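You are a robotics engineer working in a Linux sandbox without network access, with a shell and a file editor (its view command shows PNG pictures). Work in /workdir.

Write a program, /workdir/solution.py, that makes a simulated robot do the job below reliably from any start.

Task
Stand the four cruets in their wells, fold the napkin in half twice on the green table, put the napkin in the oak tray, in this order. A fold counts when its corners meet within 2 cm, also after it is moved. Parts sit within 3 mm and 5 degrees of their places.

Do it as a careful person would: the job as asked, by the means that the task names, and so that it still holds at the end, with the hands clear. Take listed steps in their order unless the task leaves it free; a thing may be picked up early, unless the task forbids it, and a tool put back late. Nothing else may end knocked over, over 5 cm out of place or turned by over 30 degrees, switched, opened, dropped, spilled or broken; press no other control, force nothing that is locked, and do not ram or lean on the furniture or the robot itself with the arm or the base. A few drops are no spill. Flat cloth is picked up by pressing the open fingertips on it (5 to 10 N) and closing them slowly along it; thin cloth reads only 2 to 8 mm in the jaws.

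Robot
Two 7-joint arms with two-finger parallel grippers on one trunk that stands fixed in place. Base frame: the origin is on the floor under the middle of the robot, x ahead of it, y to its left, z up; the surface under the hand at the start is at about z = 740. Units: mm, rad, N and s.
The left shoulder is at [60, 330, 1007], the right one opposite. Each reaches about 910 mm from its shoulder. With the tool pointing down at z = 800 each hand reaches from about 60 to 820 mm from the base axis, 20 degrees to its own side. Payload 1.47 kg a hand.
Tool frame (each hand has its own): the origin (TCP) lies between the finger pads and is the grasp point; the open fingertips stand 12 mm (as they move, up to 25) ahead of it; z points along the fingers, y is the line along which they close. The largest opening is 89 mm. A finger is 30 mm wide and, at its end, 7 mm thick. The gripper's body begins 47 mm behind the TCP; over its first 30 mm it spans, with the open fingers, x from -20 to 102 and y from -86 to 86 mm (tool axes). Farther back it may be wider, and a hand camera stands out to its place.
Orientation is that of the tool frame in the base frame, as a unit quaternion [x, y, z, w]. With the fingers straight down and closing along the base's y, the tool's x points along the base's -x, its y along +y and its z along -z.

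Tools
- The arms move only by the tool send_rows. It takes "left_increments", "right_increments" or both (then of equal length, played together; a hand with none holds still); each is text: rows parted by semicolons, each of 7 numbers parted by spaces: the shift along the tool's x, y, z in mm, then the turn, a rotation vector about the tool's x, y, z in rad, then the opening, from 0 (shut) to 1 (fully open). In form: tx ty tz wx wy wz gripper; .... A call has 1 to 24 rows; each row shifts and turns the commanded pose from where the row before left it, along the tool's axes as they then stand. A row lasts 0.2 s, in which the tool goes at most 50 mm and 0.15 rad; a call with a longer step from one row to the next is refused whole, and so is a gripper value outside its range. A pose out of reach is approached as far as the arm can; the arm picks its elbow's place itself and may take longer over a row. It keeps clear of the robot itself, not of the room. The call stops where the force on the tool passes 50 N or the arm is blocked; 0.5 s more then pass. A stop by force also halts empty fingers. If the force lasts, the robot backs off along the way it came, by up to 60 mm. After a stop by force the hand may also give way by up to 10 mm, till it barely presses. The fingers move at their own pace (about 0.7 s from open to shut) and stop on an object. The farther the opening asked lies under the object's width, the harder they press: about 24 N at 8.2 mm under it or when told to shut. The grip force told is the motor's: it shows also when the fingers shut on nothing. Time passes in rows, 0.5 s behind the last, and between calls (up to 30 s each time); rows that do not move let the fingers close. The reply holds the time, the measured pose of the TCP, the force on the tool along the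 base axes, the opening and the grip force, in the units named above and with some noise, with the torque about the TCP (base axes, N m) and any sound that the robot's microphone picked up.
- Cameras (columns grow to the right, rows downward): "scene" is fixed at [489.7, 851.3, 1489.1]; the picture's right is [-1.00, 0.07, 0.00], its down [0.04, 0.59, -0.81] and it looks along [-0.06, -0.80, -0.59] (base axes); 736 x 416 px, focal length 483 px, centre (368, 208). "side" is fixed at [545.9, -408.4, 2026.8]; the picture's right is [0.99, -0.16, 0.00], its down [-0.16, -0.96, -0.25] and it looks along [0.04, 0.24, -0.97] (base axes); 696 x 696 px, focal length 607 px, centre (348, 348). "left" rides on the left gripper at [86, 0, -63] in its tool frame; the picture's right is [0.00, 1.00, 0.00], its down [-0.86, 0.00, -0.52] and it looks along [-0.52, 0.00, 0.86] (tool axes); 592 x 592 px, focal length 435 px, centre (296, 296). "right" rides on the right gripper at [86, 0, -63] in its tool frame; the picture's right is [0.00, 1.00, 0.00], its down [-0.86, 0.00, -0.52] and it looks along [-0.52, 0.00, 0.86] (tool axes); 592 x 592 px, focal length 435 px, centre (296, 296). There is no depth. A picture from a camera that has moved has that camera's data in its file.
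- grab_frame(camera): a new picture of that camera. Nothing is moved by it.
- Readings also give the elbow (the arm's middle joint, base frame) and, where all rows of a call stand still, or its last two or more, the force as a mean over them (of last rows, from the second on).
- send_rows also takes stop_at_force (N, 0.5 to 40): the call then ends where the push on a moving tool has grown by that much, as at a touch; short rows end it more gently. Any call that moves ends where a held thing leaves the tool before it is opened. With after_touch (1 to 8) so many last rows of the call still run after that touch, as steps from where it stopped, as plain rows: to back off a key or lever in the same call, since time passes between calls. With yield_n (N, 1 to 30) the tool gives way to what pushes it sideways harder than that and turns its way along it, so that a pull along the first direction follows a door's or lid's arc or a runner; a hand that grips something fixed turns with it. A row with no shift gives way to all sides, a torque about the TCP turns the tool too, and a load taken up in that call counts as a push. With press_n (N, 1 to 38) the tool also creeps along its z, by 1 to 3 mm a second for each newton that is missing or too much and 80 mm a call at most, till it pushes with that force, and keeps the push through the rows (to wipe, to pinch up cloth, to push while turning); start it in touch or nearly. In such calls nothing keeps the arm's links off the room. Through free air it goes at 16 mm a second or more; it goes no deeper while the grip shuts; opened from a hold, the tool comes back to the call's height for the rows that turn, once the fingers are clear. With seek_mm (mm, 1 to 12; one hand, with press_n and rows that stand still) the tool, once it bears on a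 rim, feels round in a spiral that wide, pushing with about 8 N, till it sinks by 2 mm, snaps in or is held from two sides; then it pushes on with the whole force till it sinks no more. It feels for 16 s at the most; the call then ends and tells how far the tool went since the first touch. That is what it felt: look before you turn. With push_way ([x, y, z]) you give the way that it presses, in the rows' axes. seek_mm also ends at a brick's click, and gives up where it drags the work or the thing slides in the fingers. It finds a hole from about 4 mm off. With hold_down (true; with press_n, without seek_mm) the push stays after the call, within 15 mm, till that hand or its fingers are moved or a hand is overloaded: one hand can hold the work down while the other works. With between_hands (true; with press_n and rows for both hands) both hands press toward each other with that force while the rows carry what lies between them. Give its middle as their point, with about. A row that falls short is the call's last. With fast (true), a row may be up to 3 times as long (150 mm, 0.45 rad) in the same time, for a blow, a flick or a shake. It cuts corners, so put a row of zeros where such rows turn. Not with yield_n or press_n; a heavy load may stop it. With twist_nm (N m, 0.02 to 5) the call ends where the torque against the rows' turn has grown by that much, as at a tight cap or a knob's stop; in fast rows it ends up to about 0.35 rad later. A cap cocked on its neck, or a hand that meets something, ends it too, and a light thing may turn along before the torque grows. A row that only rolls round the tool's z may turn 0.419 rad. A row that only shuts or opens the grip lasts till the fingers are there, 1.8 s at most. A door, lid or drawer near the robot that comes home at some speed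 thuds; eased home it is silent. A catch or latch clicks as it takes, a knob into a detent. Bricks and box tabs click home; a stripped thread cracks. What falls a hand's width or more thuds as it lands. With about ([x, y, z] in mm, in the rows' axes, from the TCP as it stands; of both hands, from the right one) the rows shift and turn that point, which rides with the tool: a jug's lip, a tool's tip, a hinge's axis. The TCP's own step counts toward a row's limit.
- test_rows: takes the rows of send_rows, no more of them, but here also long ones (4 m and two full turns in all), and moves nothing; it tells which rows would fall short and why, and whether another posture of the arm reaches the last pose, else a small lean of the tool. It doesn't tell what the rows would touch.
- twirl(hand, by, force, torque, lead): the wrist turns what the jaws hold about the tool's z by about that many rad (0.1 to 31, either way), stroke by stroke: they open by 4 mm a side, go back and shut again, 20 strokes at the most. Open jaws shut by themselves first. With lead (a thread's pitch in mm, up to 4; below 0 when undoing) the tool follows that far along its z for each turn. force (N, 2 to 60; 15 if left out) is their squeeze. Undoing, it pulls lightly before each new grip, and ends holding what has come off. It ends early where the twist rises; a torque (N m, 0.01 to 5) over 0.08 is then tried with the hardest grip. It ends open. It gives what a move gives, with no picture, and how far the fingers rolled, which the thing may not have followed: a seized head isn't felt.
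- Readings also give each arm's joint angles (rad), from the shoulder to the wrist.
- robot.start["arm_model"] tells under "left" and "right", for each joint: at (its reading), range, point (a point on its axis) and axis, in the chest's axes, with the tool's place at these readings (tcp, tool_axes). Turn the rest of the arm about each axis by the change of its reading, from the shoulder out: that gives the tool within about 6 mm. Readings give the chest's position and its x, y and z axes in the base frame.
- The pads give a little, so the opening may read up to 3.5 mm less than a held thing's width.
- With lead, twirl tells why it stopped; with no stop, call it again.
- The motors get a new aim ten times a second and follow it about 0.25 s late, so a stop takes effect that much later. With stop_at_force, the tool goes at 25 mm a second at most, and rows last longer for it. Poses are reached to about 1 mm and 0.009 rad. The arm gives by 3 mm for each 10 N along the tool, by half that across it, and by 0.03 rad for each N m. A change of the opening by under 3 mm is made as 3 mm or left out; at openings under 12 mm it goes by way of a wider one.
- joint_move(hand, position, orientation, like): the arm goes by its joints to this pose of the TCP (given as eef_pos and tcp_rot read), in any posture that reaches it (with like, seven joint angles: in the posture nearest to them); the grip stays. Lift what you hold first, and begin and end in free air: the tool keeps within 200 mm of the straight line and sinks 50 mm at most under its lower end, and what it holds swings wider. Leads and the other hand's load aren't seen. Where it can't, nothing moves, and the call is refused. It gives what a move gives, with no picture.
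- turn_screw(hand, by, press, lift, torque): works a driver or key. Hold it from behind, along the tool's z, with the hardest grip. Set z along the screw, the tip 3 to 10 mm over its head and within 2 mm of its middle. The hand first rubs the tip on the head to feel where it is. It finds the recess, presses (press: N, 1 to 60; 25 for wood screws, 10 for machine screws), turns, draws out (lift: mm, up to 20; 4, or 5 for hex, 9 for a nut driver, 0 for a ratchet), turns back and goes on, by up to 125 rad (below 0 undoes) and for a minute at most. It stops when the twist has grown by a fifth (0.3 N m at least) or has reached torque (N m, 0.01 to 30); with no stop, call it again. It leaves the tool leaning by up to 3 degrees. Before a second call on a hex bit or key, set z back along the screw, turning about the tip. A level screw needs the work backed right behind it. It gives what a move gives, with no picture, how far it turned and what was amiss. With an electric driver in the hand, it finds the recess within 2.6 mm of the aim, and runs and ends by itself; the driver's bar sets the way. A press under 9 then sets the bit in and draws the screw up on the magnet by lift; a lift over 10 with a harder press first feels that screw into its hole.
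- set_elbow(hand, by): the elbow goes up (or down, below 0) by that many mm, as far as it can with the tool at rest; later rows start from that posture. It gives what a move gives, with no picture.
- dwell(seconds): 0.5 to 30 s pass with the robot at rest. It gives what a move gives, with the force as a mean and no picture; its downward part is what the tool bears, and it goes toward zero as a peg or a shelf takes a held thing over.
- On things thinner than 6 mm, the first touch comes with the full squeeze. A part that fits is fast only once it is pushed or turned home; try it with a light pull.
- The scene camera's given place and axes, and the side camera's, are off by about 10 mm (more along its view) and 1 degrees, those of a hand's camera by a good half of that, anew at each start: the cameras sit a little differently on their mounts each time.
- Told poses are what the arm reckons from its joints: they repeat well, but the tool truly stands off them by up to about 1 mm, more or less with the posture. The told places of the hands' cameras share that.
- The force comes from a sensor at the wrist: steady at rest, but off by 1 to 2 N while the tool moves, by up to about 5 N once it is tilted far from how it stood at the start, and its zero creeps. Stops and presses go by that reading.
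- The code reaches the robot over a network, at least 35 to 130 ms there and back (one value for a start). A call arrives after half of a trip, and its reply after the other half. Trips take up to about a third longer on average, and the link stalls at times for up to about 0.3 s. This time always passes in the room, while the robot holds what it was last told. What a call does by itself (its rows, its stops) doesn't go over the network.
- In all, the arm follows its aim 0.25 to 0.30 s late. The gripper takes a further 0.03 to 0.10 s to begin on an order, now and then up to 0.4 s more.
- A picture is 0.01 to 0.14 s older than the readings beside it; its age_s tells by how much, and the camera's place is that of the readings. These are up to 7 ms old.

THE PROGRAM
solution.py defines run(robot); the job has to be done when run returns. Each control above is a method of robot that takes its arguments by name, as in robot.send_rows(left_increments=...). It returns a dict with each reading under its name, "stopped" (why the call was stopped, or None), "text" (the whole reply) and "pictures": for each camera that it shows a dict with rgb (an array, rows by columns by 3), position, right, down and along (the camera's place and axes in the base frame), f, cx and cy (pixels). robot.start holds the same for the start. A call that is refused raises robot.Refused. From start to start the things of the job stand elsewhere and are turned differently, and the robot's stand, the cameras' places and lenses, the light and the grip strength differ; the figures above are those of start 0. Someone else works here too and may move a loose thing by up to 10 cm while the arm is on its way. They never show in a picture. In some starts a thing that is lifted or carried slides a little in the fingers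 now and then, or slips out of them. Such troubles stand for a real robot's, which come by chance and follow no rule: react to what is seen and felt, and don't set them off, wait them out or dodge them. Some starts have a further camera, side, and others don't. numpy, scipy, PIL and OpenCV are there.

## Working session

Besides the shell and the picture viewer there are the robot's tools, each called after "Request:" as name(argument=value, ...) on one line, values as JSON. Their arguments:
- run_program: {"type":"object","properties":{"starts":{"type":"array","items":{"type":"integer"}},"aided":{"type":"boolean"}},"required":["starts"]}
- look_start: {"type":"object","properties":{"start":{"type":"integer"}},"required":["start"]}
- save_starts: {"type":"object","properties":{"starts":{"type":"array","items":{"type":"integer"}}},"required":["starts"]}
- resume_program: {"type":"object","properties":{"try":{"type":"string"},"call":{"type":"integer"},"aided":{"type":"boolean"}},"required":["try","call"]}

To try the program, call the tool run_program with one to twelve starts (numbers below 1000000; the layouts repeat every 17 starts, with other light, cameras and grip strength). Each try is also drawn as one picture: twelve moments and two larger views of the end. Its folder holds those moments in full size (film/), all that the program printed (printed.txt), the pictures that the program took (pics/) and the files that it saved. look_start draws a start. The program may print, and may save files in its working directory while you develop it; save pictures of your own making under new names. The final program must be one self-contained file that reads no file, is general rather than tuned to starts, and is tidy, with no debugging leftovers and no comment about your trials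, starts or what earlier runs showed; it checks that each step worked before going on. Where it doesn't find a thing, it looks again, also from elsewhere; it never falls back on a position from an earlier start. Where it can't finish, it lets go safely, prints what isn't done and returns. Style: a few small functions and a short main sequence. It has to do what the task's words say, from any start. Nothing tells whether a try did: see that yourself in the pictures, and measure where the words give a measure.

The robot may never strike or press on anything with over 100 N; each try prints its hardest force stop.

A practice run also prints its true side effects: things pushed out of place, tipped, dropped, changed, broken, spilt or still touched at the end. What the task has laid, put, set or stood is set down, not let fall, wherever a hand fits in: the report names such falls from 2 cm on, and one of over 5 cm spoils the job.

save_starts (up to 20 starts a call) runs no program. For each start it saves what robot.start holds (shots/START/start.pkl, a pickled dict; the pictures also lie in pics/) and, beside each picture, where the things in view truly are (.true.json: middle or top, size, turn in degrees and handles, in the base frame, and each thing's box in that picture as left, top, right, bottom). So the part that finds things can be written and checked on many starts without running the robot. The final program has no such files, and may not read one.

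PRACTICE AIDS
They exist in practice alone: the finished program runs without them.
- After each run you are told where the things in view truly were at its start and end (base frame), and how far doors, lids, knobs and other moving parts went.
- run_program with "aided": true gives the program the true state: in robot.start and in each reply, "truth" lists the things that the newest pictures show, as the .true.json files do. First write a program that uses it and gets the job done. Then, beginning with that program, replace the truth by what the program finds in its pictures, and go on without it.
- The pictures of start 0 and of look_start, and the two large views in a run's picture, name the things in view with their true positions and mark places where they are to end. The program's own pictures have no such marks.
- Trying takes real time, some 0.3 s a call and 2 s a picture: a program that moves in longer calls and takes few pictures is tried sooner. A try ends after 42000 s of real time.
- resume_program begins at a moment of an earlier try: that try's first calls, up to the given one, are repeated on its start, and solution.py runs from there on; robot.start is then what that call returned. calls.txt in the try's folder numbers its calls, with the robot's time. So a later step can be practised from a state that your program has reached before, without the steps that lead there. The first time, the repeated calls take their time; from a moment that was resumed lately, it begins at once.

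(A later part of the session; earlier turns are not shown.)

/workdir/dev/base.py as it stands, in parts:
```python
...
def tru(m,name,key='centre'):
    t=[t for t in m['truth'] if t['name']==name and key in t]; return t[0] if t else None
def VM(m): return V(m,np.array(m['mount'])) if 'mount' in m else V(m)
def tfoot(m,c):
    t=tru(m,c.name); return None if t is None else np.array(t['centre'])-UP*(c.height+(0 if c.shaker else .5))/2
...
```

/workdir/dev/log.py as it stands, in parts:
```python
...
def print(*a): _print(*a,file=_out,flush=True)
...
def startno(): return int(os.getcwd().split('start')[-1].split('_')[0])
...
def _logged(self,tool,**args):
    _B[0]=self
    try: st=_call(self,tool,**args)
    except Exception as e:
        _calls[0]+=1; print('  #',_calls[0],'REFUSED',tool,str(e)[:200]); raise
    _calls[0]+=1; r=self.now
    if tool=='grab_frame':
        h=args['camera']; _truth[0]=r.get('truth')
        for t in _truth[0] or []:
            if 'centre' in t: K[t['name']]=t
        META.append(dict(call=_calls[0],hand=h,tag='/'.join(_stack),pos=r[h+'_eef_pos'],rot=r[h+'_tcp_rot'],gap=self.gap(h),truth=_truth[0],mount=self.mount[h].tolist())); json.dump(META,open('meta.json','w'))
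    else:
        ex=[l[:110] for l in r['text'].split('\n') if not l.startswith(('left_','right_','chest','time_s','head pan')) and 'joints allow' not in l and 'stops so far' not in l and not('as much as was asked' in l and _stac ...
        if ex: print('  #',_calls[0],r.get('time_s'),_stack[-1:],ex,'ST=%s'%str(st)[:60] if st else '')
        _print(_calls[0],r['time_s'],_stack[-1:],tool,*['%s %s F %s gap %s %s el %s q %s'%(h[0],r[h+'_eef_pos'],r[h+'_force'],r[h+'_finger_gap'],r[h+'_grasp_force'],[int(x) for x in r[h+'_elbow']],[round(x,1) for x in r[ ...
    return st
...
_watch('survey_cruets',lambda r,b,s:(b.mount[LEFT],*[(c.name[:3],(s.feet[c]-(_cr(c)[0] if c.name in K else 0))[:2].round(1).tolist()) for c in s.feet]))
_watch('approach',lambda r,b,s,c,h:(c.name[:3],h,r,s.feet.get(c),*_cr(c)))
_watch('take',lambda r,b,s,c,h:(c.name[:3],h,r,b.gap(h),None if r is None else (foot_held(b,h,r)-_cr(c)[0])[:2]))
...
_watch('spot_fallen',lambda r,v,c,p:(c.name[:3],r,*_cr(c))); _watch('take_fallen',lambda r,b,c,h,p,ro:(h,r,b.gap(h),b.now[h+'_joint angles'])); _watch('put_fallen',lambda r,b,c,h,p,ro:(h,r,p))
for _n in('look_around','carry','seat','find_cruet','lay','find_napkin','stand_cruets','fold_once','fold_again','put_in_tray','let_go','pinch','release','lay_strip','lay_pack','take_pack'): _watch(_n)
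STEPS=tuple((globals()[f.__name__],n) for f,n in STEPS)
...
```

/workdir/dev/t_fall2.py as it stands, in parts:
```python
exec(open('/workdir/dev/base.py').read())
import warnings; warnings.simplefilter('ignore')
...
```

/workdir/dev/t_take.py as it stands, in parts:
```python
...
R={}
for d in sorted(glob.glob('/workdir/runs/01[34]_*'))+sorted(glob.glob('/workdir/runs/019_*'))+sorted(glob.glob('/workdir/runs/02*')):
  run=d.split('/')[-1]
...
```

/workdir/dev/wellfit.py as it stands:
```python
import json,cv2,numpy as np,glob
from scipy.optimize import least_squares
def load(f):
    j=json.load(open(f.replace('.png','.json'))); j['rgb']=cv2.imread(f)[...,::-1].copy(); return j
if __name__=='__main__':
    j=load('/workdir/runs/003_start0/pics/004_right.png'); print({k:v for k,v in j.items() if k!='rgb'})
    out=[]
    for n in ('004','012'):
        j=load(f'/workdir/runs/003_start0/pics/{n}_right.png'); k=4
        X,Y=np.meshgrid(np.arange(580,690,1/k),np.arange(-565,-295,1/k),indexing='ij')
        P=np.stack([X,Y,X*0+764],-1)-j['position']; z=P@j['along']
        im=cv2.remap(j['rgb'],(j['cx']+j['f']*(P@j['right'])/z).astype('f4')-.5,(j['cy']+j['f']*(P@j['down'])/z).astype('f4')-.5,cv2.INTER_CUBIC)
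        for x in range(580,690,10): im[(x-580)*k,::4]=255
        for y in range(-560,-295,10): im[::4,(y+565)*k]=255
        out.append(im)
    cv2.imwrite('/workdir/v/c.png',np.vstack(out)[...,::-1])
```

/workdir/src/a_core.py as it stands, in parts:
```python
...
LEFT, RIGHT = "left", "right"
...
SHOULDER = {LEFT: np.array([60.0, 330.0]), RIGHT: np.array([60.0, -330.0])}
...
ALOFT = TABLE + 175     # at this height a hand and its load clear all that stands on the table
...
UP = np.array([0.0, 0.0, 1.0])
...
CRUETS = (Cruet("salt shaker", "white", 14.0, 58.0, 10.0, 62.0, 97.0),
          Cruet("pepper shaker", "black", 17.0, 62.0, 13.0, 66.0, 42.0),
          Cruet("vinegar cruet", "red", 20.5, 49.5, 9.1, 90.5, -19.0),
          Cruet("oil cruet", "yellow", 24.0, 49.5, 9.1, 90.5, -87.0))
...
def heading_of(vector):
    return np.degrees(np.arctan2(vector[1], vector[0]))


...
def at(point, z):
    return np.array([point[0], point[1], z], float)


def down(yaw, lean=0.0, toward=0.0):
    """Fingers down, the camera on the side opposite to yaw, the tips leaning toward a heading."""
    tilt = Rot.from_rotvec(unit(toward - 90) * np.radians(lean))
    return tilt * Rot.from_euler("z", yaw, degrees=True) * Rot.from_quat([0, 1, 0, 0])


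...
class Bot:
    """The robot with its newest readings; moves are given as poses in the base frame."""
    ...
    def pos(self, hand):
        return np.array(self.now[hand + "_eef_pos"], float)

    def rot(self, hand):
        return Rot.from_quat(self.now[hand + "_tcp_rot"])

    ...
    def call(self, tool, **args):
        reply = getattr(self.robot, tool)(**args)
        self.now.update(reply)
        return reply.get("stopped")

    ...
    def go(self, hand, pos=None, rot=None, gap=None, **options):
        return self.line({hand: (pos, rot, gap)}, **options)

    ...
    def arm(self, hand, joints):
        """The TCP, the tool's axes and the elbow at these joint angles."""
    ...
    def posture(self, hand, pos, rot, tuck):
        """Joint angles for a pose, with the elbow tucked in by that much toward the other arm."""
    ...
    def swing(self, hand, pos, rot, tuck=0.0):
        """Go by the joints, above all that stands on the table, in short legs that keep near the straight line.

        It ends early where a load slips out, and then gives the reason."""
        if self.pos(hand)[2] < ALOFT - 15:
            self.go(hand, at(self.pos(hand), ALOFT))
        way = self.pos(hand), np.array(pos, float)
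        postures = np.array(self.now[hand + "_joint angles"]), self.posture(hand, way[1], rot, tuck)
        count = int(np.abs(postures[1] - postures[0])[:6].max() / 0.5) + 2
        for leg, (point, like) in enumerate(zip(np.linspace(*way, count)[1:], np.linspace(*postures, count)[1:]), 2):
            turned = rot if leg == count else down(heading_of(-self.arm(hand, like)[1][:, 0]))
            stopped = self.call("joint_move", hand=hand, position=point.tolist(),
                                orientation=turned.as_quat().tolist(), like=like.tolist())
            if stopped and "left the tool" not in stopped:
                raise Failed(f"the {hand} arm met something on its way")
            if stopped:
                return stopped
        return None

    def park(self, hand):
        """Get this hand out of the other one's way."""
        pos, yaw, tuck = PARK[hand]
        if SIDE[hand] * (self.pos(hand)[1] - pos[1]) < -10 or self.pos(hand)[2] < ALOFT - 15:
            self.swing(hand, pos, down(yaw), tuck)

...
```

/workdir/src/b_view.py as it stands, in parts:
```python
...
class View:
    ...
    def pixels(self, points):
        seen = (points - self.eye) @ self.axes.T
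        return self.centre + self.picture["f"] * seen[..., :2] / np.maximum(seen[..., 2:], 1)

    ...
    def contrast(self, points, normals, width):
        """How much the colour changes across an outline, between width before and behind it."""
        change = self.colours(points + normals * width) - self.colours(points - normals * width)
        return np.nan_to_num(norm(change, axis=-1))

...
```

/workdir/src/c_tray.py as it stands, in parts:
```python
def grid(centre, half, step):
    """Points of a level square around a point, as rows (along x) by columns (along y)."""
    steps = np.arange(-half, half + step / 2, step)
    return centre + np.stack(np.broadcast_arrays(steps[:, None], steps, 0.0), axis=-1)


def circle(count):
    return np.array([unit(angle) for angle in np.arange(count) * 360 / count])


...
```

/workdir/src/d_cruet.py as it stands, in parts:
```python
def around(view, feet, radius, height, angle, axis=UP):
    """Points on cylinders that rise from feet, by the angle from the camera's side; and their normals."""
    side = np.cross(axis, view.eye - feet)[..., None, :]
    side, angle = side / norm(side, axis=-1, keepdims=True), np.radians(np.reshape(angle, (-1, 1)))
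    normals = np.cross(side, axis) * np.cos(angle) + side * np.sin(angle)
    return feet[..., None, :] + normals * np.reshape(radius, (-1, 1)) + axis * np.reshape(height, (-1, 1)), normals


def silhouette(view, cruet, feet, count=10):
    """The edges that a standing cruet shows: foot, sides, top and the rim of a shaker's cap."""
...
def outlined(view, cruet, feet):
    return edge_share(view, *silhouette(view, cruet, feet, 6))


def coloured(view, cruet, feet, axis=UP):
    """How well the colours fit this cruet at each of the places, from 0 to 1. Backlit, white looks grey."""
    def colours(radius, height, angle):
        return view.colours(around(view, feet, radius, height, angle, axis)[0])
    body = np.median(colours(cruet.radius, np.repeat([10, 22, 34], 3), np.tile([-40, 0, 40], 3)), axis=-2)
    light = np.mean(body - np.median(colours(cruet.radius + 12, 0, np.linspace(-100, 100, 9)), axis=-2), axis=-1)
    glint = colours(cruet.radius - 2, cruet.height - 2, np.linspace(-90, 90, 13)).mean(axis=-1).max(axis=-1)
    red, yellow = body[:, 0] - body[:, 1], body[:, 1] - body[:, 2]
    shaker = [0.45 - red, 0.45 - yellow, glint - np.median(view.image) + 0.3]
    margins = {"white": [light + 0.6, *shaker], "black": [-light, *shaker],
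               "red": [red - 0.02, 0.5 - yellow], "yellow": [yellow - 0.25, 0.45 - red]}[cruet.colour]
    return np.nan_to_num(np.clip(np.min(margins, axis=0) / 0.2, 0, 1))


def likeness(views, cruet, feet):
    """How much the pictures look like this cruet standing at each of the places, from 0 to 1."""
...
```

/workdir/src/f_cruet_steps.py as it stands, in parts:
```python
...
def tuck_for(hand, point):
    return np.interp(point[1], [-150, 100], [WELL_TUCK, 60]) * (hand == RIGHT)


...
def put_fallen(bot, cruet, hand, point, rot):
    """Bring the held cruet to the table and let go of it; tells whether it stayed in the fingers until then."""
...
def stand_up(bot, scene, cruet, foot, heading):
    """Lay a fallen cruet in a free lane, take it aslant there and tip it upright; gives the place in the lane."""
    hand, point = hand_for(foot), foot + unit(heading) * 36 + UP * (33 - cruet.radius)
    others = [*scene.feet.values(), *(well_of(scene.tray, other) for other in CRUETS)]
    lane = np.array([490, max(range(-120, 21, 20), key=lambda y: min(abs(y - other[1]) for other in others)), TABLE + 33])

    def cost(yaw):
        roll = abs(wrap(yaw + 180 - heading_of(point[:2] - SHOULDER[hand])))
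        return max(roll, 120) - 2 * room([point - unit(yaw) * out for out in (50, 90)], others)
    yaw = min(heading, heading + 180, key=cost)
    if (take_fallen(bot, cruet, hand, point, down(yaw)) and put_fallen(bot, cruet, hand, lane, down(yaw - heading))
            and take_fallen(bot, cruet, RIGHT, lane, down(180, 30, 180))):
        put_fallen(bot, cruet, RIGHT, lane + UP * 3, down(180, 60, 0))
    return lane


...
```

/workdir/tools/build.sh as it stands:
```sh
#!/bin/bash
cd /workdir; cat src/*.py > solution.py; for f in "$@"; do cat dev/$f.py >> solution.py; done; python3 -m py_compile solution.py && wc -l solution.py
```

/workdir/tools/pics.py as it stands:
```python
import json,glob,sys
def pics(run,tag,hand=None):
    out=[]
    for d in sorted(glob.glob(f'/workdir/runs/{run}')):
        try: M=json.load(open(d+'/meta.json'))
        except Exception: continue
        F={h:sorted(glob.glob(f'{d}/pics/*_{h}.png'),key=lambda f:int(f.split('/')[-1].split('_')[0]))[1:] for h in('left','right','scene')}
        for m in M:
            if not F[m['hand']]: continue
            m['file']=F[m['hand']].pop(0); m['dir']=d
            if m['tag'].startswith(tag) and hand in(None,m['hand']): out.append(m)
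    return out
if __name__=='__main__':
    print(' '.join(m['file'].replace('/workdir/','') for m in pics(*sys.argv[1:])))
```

```bash
cd /workdir; sed -i "s/and 'stops so far' not in l/and 'stops so far' not in l and 'hardest press' not in l/" dev/log.py; grep -E "put_fallen" runs/021_start3215/all.txt | sed -n 7,16p | cut -c1-190; echo; grep -E "fallen" runs/021_start3213/all.txt | tail -7 | cut -c1-190; echo; grep -E "^(8[7-9]|9[0-6]) " runs/021_start3226/all.txt | cut -c1-190
cat > dev/t_miss.py <<'E'
exec(open('/workdir/dev/base.py').read())
import warnings; warnings.simplefilter('ignore')
M=[m for m in pics('021_start3219','') if 351<m['call']<363]; c=CRUETS[3]; ims=[]
for m in M:
    v=VM(m); f=tfoot(m,c); f[2]=740; G=grid(f,9,1.5).reshape(-1,3); o=outlined(v,c,G); k=coloured(v,c,G); top=v.contrast(*around(v,G,c.top+1,c.height,np.arange(8)*45),5).mean(axis=-1)
    body=np.median(v.colours(around(v,f,c.radius,np.repeat([10,22,34],3),np.tile([-40,0,40],3))[0]),axis=0)
    print(m['call'],'outl %.2f col %.2f top %.2f like %.2f'%(o.max(),k[o.argmax()],top[o.argmax()],likeness([v],c,G).max()),G[o.argmax()]-f,np.exp(body)-10)
    im=cv2.imread(m['file'])
    for p in v.pixels(silhouette(v,c,f,14)[0]): cv2.circle(im,tuple(int(x+.5) for x in p),1,(255,0,255),-1)
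    cx,cy=v.pixels(f+UP*40); ims.append(cv2.warpAffine(im,np.float32([[2,0,150-2*cx],[0,2,150-2*cy]]),(300,300)))
cv2.imwrite('v/a.png',np.hstack(ims))
E
python3 dev/t_miss.py
```

```text
75 117.3 ['put_fallen:sal'] joint_move r [489.7, 18.6, 915.1] F [-0.3, 0.0, -0.5] gap 27.6 28.3 el [82, -100, 1195] q [1.7, 0.8, -1.4, 1.7, 0.9, 1.3, 0.5]
76 118.7 ['put_fallen:sal'] joint_move r [490.5, 19.4, 915.7] F [-0.4, -0.4, -0.6] gap 27.6 28.0 el [123, -174, 1252] q [1.4, 0.5, -0.9, 1.8, 0.4, 1.1, 0.9]
77 119.7 ['put_fallen:sal'] joint_move r [490.5, 18.9, 915.5] F [-0.5, -0.5, -0.2] gap 27.6 28.0 el [136, -193, 1260] q [1.3, 0.4, -0.7, 1.8, 0.3, 1.1, 0.9]
78 120.8 ['put_fallen:sal'] joint_move r [490.1, 20.0, 915.8] F [-0.2, 0.1, -0.1] gap 27.6 27.7 el [153, -216, 1266] q [1.0, 0.3, -0.4, 1.8, 0.1, 1.1, 0.9]
79 122.1 ['put_fallen:sal'] joint_move r [490.0, 19.4, 915.0] F [-0.3, -0.2, -0.8] gap 27.6 27.5 el [176, -246, 1268] q [0.6, 0.3, 0.1, 1.8, -0.0, 1.0, 0.8]
80 124.8 ['put_fallen:sal'] joint_move r [490.0, 19.4, 915.0] F [-0.4, -1.0, 0.0] gap 27.6 27.7 el [79, -221, 1283] q [1.8, 0.3, -1.0, 2.3, -1.6, 0.6, 2.3]
81 126.1 ['put_fallen:sal'] send_rows r [489.8, 20.5, 800.6] F [-0.6, -0.9, 0.7] gap 27.6 27.7 el [82, -127, 1223] q [1.6, 0.6, -0.8, 2.2, -1.8, 0.4, 2.8]
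82 128.5 ['put_fallen:sal'] send_rows r [490.4, 19.9, 775.4] F [-0.4, -0.9, 1.4] gap 27.6 27.5 el [87, -112, 1208] q [1.6, 0.7, -0.8, 2.2, -1.8, 0.4, 2.8]
83 129.9 ['put_fallen:sal'] send_rows r [490.3, 19.9, 775.3] F [-0.4, -1.0, 0.6] gap 48.4 0.0 el [87, -112, 1208] q [1.6, 0.7, -0.8, 2.2, -1.8, 0.4, 2.8]
84 131.3 ['put_fallen:sal'] send_rows r [489.6, 19.6, 914.9] F [-0.4, -1.1, 0.4] gap 48.4 0.0 el [82, -223, 1284] q [1.8, 0.2, -0.9, 2.3, -1.6, 0.6, 2.3]

74 126.8 ['take_fallen:sal'] send_rows r [489.8, -79.4, 773.3] F [0.1, 0.4, 0.5] gap 28.1 28.1 el [214, -109, 1133] q [1.1, 1.0, -1.0, 1.5, 0.9, 1.6, -0.1]
75 128.4 ['take_fallen:sal'] send_rows r [489.9, -80.6, 915.4] F [-0.1, 0.6, -0.4] gap 28.1 28.0 el [201, -138, 1184] q [1.1, 0.8, -1.1, 1.4, 0.8, 1.9, 0.0]
76 130.2 ['put_fallen:sal'] joint_move r [490.0, -80.7, 915.7] F [-0.1, 0.3, -0.5] gap 28.1 27.9 el [88, -178, 1260] q [1.7, 0.5, -1.3, 2.0, 0.5, 1.1, 0.1]
77 131.1 ['put_fallen:sal'] joint_move r [489.8, -80.4, 915.3] F [0.0, 0.2, -0.2] gap 28.1 27.8 el [92, -184, 1264] q [1.7, 0.4, -1.3, 2.0, 0.5, 1.1, 0.1]
78 132.0 ['put_fallen:sal'] joint_move r [489.9, -80.4, 915.2] F [0.1, 0.2, -0.2] gap 28.1 28.3 el [95, -191, 1268] q [1.7, 0.4, -1.3, 2.0, 0.5, 1.1, 0.2]
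79 133.2 ['put_fallen:sal'] joint_move r [490.4, -80.5, 915.0] F [0.0, 0.3, -0.1] gap 28.1 27.6 el [119, -243, 1285] q [1.4, 0.2, -0.9, 2.0, 0.2, 1.0, 0.5]
80 135.1 ['put_fallen:sal'] joint_move r [489.4, -80.0, 915.7] F [0.0, 0.2, -0.4] gap 28.1 28.1 el [140, -281, 1289] q [0.5, 0.1, -0.0, 2.0, 0.0, 1.0, 0.6]

87 149.8 ['take_fallen:sal'] send_rows r [489.4, -20.4, 914.3] F [1.2, 1.4, 0.2] gap 27.6 27.7 el [212, -129, 1165] q [1.1, 0.9, -1.1, 1.2, 0.8, 1.9, 0.1]
88 151.6 ['put_fallen:sal'] joint_move r [489.0, -20.4, 914.6] F [0.4, 0.2, -0.3] gap 27.6 28.2 el [97, -159, 1247] q [1.6, 0.5, -1.2, 1.9, 0.6, 1.1, 0.6]
89 152.6 ['put_fallen:sal'] joint_move r [489.8, -20.9, 915.1] F [0.3, 0.2, -0.1] gap 27.6 27.4 el [115, -189, 1264] q [1.5, 0.4, -1.0, 1.9, 0.4, 1.1, 0.7]
90 153.6 ['put_fallen:sal'] joint_move r [489.5, -19.8, 915.5] F [0.6, 0.3, -0.6] gap 27.6 27.5 el [121, -199, 1267] q [1.4, 0.4, -0.9, 1.9, 0.3, 1.1, 0.6]
91 155.1 ['put_fallen:sal'] joint_move r [490.2, -19.3, 915.4] F [0.2, -0.2, -0.6] gap 27.6 27.9 el [147, -242, 1276] q [0.9, 0.3, -0.3, 1.9, 0.1, 1.0, 0.6]
92 158.1 ['put_fallen:sal'] joint_move r [489.7, -19.3, 915.5] F [-2.2, -1.0, -0.5] gap 27.6 27.6 el [-23, -126, 1208] q [2.2, 0.8, -1.6, 2.4, -1.3, -0.0, 2.3]
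93 160.4 ['put_fallen:sal'] send_rows r [490.3, -20.3, 800.3] F [-2.3, -1.1, -0.1] gap 27.6 28.0 el [-34, -57, 1081] q [2.1, 1.3, -1.3, 2.5, -0.3, -0.3, 1.8]
94 162.8 ['put_fallen:sal'] send_rows r [490.6, -20.1, 775.6] F [-1.5, -0.9, 1.1] gap 27.6 27.9 el [-29, -51, 1062] q [2.1, 1.3, -1.2, 2.5, -0.2, -0.4, 1.7]
95 164.2 ['put_fallen:sal'] send_rows r [490.5, -20.3, 775.5] F [-1.6, -1.1, 0.5] gap 48.4 0.0 el [-29, -51, 1062] q [2.1, 1.3, -1.2, 2.5, -0.2, -0.4, 1.7]
96 165.6 ['put_fallen:sal'] send_rows r [490.5, -20.4, 915.4] F [-1.7, -1.0, 0.5] gap 48.4 0.1 el [-44, -111, 1180] q [2.2, 0.9, -1.5, 2.5, -0.3, -0.2, 1.4]
356 outl 0.80 col 0.34 top 0.66 like 0.42 [1.5 0.  0. ] [114.52 101.17  71.73]
358 outl 0.83 col 0.71 top 0.67 like 0.61 [ 3.  -1.5  0. ] [129.04 115.71  78.53]
360 outl 0.51 col 0.00 top 0.05 like 0.01 [ 3.  -1.5  0. ] [nan nan nan]
362 outl 0.67 col 0.87 top 0.89 like 0.59 [3. 0. 0.] [135.81 120.9   76.14]
```

View /workdir/v/a.png

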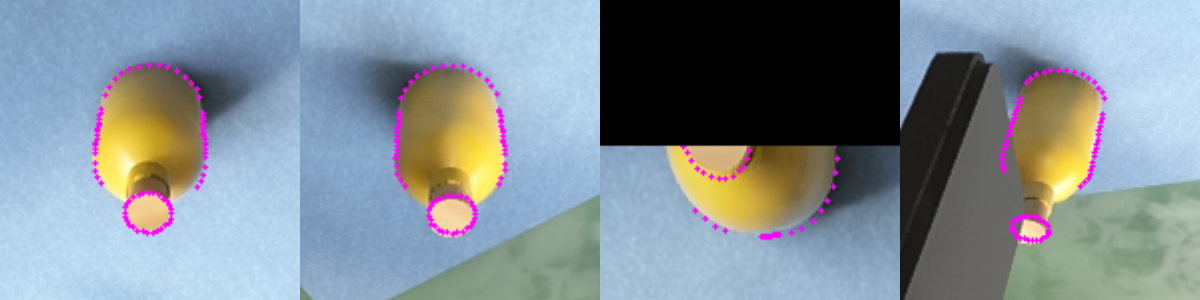

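```bash
cd /workdir; cat > dev/t_col.py <<'E'
exec(open('/workdir/dev/base.py').read())
import warnings; warnings.simplefilter('ignore')
R={}
for d in sorted(glob.glob('/workdir/runs/019_*')+glob.glob('/workdir/runs/02[01]_*')+glob.glob('/workdir/runs/014_*')):
  for m in pics(d.split('/')[-1],''):
    if not any(k in m['tag'] for k in('survey','approach','look_around','fall:','all')): continue
    v=None
    for c in CRUETS:
      t=tru(m,c.name)
      if not t or t['tilt']>8 or abs(tfoot(m,c)[2]-740)>3: continue
      if 'approach' in m['tag'] and c.name[:3] not in m['tag']: continue
      v=v or VM(m); f=tfoot(m,c); f[2]=740; p=v.pixels(np.array([f,f+UP*c.height]))
      if p.min()<30 or p[:,0].max()>560 or p[:,1].max()>(560 if 'approach' in m['tag'] else 400): continue
      G=grid(f,9,1.5).reshape(-1,3); o=outlined(v,c,G)
      if o.max()<.55: continue
      f=G[o.argmax()]; row=[]
      for hs in([10,22,34],[24,36,47]):
        b=np.median(v.colours(around(v,f,c.radius,np.repeat(hs,3),np.tile([-40,0,40],3))[0]),axis=0); row+=[b[0]-b[1],b[1]-b[2],np.mean(b-np.median(v.colours(around(v,f,c.radius+12,0,np.linspace(-100,100,9))[0]),axis=0))]
      R.setdefault(c.name[:3],[]).append(row+[coloured(v,c,f[None])[0]])
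for k,v in R.items():
    print(k,len(v)); print(np.nanpercentile(v,[0,2,10,50,90,98,100],axis=0).T)
E
python3 dev/t_col.py
```

```text
sal 144
[[-0.12 -0.1  -0.07 -0.02  0.03  0.06  0.13]
 [-0.13 -0.09 -0.04  0.05  0.13  0.18  0.23]
 [-0.33 -0.22 -0.07  0.28  0.59  0.67  0.77]
 [-0.13 -0.09 -0.07 -0.01  0.03  0.06  0.12]
 [-0.13 -0.08 -0.03  0.04  0.12  0.2   0.22]
 [-0.26 -0.18  0.01  0.35  0.65  0.76  0.86]
 [ 0.    1.    1.    1.    1.    1.    1.  ]]
pep 144
[[-0.34 -0.28 -0.25 -0.19 -0.14 -0.1  -0.02]
 [-0.24 -0.22 -0.19  0.14  0.21  0.26  0.31]
 [-1.13 -1.02 -0.84 -0.63 -0.38 -0.32 -0.11]
 [-0.32 -0.3  -0.24 -0.18 -0.12 -0.09 -0.01]
 [-0.23 -0.23 -0.19  0.12  0.2   0.24  0.25]
 [-1.06 -0.94 -0.8  -0.6  -0.36 -0.29 -0.09]
 [ 0.55  0.97  1.    1.    1.    1.    1.  ]]
vin 136
[[ 0.26  0.31  0.42  0.6   0.75  0.83  0.88]
 [-0.23 -0.22 -0.14  0.15  0.22  0.28  0.29]
 [-0.92 -0.78 -0.7  -0.41 -0.17 -0.1   0.03]
 [ 0.33  0.39  0.54  0.7   0.84  0.88  0.9 ]
 [-0.23 -0.19 -0.11  0.14  0.2   0.25  0.26]
 [-0.81 -0.76 -0.6  -0.33 -0.11 -0.03  0.03]
 [ 1.    1.    1.    1.    1.    1.    1.  ]]
oil 146
[[ 0.01  0.07  0.09  0.15  0.22  0.25  0.3 ]
 [ 0.27  0.31  0.47  0.98  1.16  1.26  1.3 ]
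 [-0.75 -0.59 -0.4  -0.08  0.17  0.23  0.29]
 [ 0.06  0.07  0.1   0.16  0.22  0.26  0.29]
 [ 0.35  0.42  0.63  1.05  1.21  1.3   1.34]
 [-0.68 -0.51 -0.32 -0.    0.25  0.32  0.44]
 [ 0.1   0.31  0.99  1.    1.    1.    1.  ]]
```

```bash
cd /workdir; python3 - <<'E'
s=open('src/d_cruet.py').read()
s=s.replace("np.repeat([10, 22, 34], 3)","np.repeat([24, 35, 46], 3)").replace('"yellow": [yellow - 0.25,','"yellow": [yellow - 0.2,')
open('src/d_cruet.py','w').write(s)
s=open('src/f_cruet_steps.py').read()
s=s.replace('''        put_fallen(bot, cruet, RIGHT, lane + UP * 3, down(180, 60, 0))
    return lane
''','''        lane = lane + [80, 0, 3]
        outward = heading_of(lane[:2] - SHOULDER[RIGHT])
        put_fallen(bot, cruet, RIGHT, lane, down(outward + 180, 60, outward))
    return lane
''')
open('src/f_cruet_steps.py','w').write(s)
s=open('src/a_core.py').read()
s=s.replace('''            stopped = self.call("joint_move", hand=hand, position=point.tolist(),
                                orientation=turned.as_quat().tolist(), like=like.tolist())
''','''            try:
                stopped = self.call("joint_move", hand=hand, position=point.tolist(),
                                    orientation=turned.as_quat().tolist(), like=like.tolist())
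            except self.robot.Refused:
                stopped = self.go(hand, point, turned)
''')
open('src/a_core.py','w').write(s)
E
cat > dev/t_post.py <<'E'
exec(open('/workdir/dev/base.py').read())
class Rb: start=pickle.load(open(sorted(glob.glob('/workdir/shots/*/start.pkl'))[0],'rb'))
b=Bot(Rb)
for y in(-120,-60,20):
  for z in (915,776):
    p=np.array([570.,y,z]); o=heading_of(p[:2]-SHOULDER[RIGHT]); q=b.posture(RIGHT,p,down(o+180,60,o),tuck_for(RIGHT,p)); print(y,z,q,b.arm(RIGHT,q)[0]-p,b.arm(RIGHT,q)[2])
E
python3 dev/t_post.py
```

```text
-120 915 [ 1.38  0.56 -1.18  2.54 -0.48 -0.85  0.73] [ 0.    0.01 -0.  ] [ 141.03 -169.89 1244.29]
-120 776 [ 0.99  0.94 -0.66  2.42 -0.13 -1.13  0.58] [0.   0.01 0.  ] [ 229.9  -130.17 1147.38]
-60 915 [ 1.34  0.54 -1.04  2.46 -0.45 -0.79  0.68] [-0.    0.01 -0.  ] [ 143.15 -172.41 1245.25]
-60 776 [ 1.01  0.92 -0.59  2.33 -0.14 -1.07  0.53] [0.   0.01 0.  ] [ 223.04 -126.78 1150.62]
20 915 [ 1.25  0.53 -0.81  2.31 -0.41 -0.7   0.61] [-0.    0.01 -0.  ] [ 153.34 -171.43 1240.78]
20 776 [ 1.01  0.91 -0.49  2.19 -0.14 -0.96  0.46] [0.   0.01 0.  ] [ 219.19 -122.65 1149.03]
```

```bash
cd /workdir; cat > dev/e15.py <<'E'


def _run(robot):
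    bot=Bot(robot); bot.park(LEFT); k=startno()//17%2
    for y in (-120,-80,-40,20):
        p=np.array([490.,y,ALOFT]); bot.swing(RIGHT,p,down(180,30,180),tuck_for(RIGHT,p))
        p=p+[90,0,0]; h=heading_of(p-[345,-10,0]); rot=down(h+180,60,h)
        if k: bot.go(RIGHT,p,rot)
        else: bot.swing(RIGHT,p,rot,tuck_for(RIGHT,p))
        a=np.round(bot.now['right_joint angles'],1); bot.go(RIGHT,at(p,785),rot)
        print(k,y,'%.0f'%h,a,np.round(bot.now['right_joint angles'],1),bot.now['right_elbow'],bot.pos(RIGHT),'%.3f'%(bot.rot(RIGHT)*rot.inv()).magnitude()); bot.go(RIGHT,p)
E
tools/build.sh log e15
```

```text
1188 solution.py
```

Request:
run_program(starts=[3231,3248], aided=true)

```text
start 3231: the program ran to its end; ended at 83 s after 51 calls; force stops 0; side effects: none; picture: runs/022_start3231/film.png
truly, at the start (base frame, mm): salt shaker middle [371.0, 152.0, 771.0], turned -142.0 degrees; pepper shaker middle [664.0, 115.0, 773.0], turned 132.0 degrees; vinegar cruet middle [674.0, 187.0, 785.0], turned 78.0 degrees; oil cruet middle [439.0, 161.0, 785.0], turned 8.0 degrees; napkin middle [467.0, -134.0, 741.0], its own corners [[650.0, -287.0, 741.0], [619.0, 48.0, 741.0], [284.0, 17.0, 741.0], [312.0, -313.0, 741.0]], 100% lying open; green table top [645.0, -183.0, 740.0], turned 90.0 degrees; oak tray top [424.0, -480.0, 748.0], turned 90.0 degrees; oak tray middle [460.0, -480.0, 752.0], turned -90.0 degrees
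truly, at the end (base frame, mm): salt shaker middle [371.0, 152.0, 771.0], turned -142.0 degrees; pepper shaker middle [664.0, 115.0, 773.0], turned 132.0 degrees; vinegar cruet middle [674.0, 187.0, 785.0], turned 78.0 degrees; oil cruet middle [439.0, 161.0, 785.0], turned 8.0 degrees; napkin middle [467.0, -134.0, 741.0], its own corners [[650.0, -287.0, 741.0], [619.0, 48.0, 741.0], [284.0, 17.0, 741.0], [312.0, -313.0, 741.0]], 100% lying open; green table top [645.0, -183.0, 740.0], turned 90.0 degrees

start 3248: the program ran to its end; ended at 48 s after 27 calls; force stops 0; side effects: none; picture: runs/022_start3248/film.png
truly, at the start (base frame, mm): salt shaker middle [371.0, 152.0, 771.0], turned -142.0 degrees; pepper shaker middle [664.0, 115.0, 773.0], turned 132.0 degrees; vinegar cruet middle [674.0, 187.0, 785.0], turned 78.0 degrees; oil cruet middle [439.0, 161.0, 785.0], turned 8.0 degrees; napkin middle [467.0, -134.0, 741.0], its own corners [[650.0, -287.0, 741.0], [619.0, 48.0, 741.0], [284.0, 17.0, 741.0], [312.0, -313.0, 741.0]], 100% lying open; green table top [645.0, -183.0, 740.0], turned 90.0 degrees; oak tray top [424.0, -480.0, 748.0], turned 90.0 degrees; oak tray middle [460.0, -480.0, 752.0], turned -90.0 degrees; tray leaflet middle [832.0, -409.0, 873.0], turned -76.0 degrees
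truly, at the end (base frame, mm): salt shaker middle [371.0, 152.0, 771.0], turned -142.0 degrees; pepper shaker middle [664.0, 115.0, 773.0], turned 132.0 degrees; vinegar cruet middle [674.0, 187.0, 785.0], turned 78.0 degrees; oil cruet middle [439.0, 161.0, 785.0], turned 8.0 degrees; napkin middle [467.0, -134.0, 741.0], its own corners [[650.0, -287.0, 741.0], [619.0, 48.0, 741.0], [284.0, 17.0, 741.0], [312.0, -313.0, 741.0]], 100% lying open; green table top [645.0, -183.0, 740.0], turned 90.0 degrees; oak tray top [424.0, -480.0, 748.0], turned 90.0 degrees
```

```bash
cd /workdir; cat runs/022_*/log.txt | cut -c1-220
```

```text
0 -120 -25 [ 1.6  0.4 -1.1  2.2 -1.3  0.6  2.2] [ 1.5  0.8 -0.9  2.1 -1.4  0.4  2.6] [127.0, -101.1, 1185.0] [ 580.2 -120.9  784.8] 0.001
0 -80 -17 [ 1.6  0.4 -1.   2.2 -1.4  0.5  2.2] [ 1.4  0.8 -0.9  2.1 -1.6  0.4  2.7] [130.1, -106.2, 1189.9] [580.1 -80.3 785.3] 0.005
0 -40 -7 [ 1.5  0.4 -0.9  2.1 -1.6  0.4  2.3] [ 1.4  0.7 -0.8  2.  -1.9  0.4  2.8] [143.0, -115.9, 1197.2] [580.4 -38.5 784.4] 0.006
0 20 7 [ 1.1  0.6 -0.2  2.   1.2 -0.6 -0.6] [ 1.   0.9 -0.1  2.   0.9 -0.8 -0.2] [206.0, -114.2, 1151.0] [580.4  19.9 785.4] 0.003
END real 293 t 82.7 
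1 -120 -25 [ 2.   1.4 -1.4  2.2  1.   0.3  0.5] [ 1.9  1.6 -1.2  2.2  1.2  0.2  0.7] [15.0, -36.0, 990.8] [ 579.5 -120.1  785.3] 0.005
1 -80 -17 [ 2.   1.3 -1.4  2.2  1.1  0.2  0.4] [ 1.8  1.4 -1.1  2.1  1.3  0.   0.5] [26.8, -33.9, 1021.2] [580.3 -80.  784. ] 0.006
1 -40 -7 [ 1.9  1.2 -1.3  2.2  1.3  0.1  0.1] [ 1.6  1.1 -0.8  2.   1.3 -0.4  0.1] [96.0, -49.9, 1101.0] [579.9 -39.2 784.8] 0.005
1 20 7 [ 1.9  1.2 -1.3  2.   1.9  0.1 -0.7] [ 1.9  1.6 -1.2  1.9  2.3  0.2 -0.7] [18.1, -35.8, 993.2] [580.3  20.4 785.8] 0.004
END real 177 t 48.4 
```

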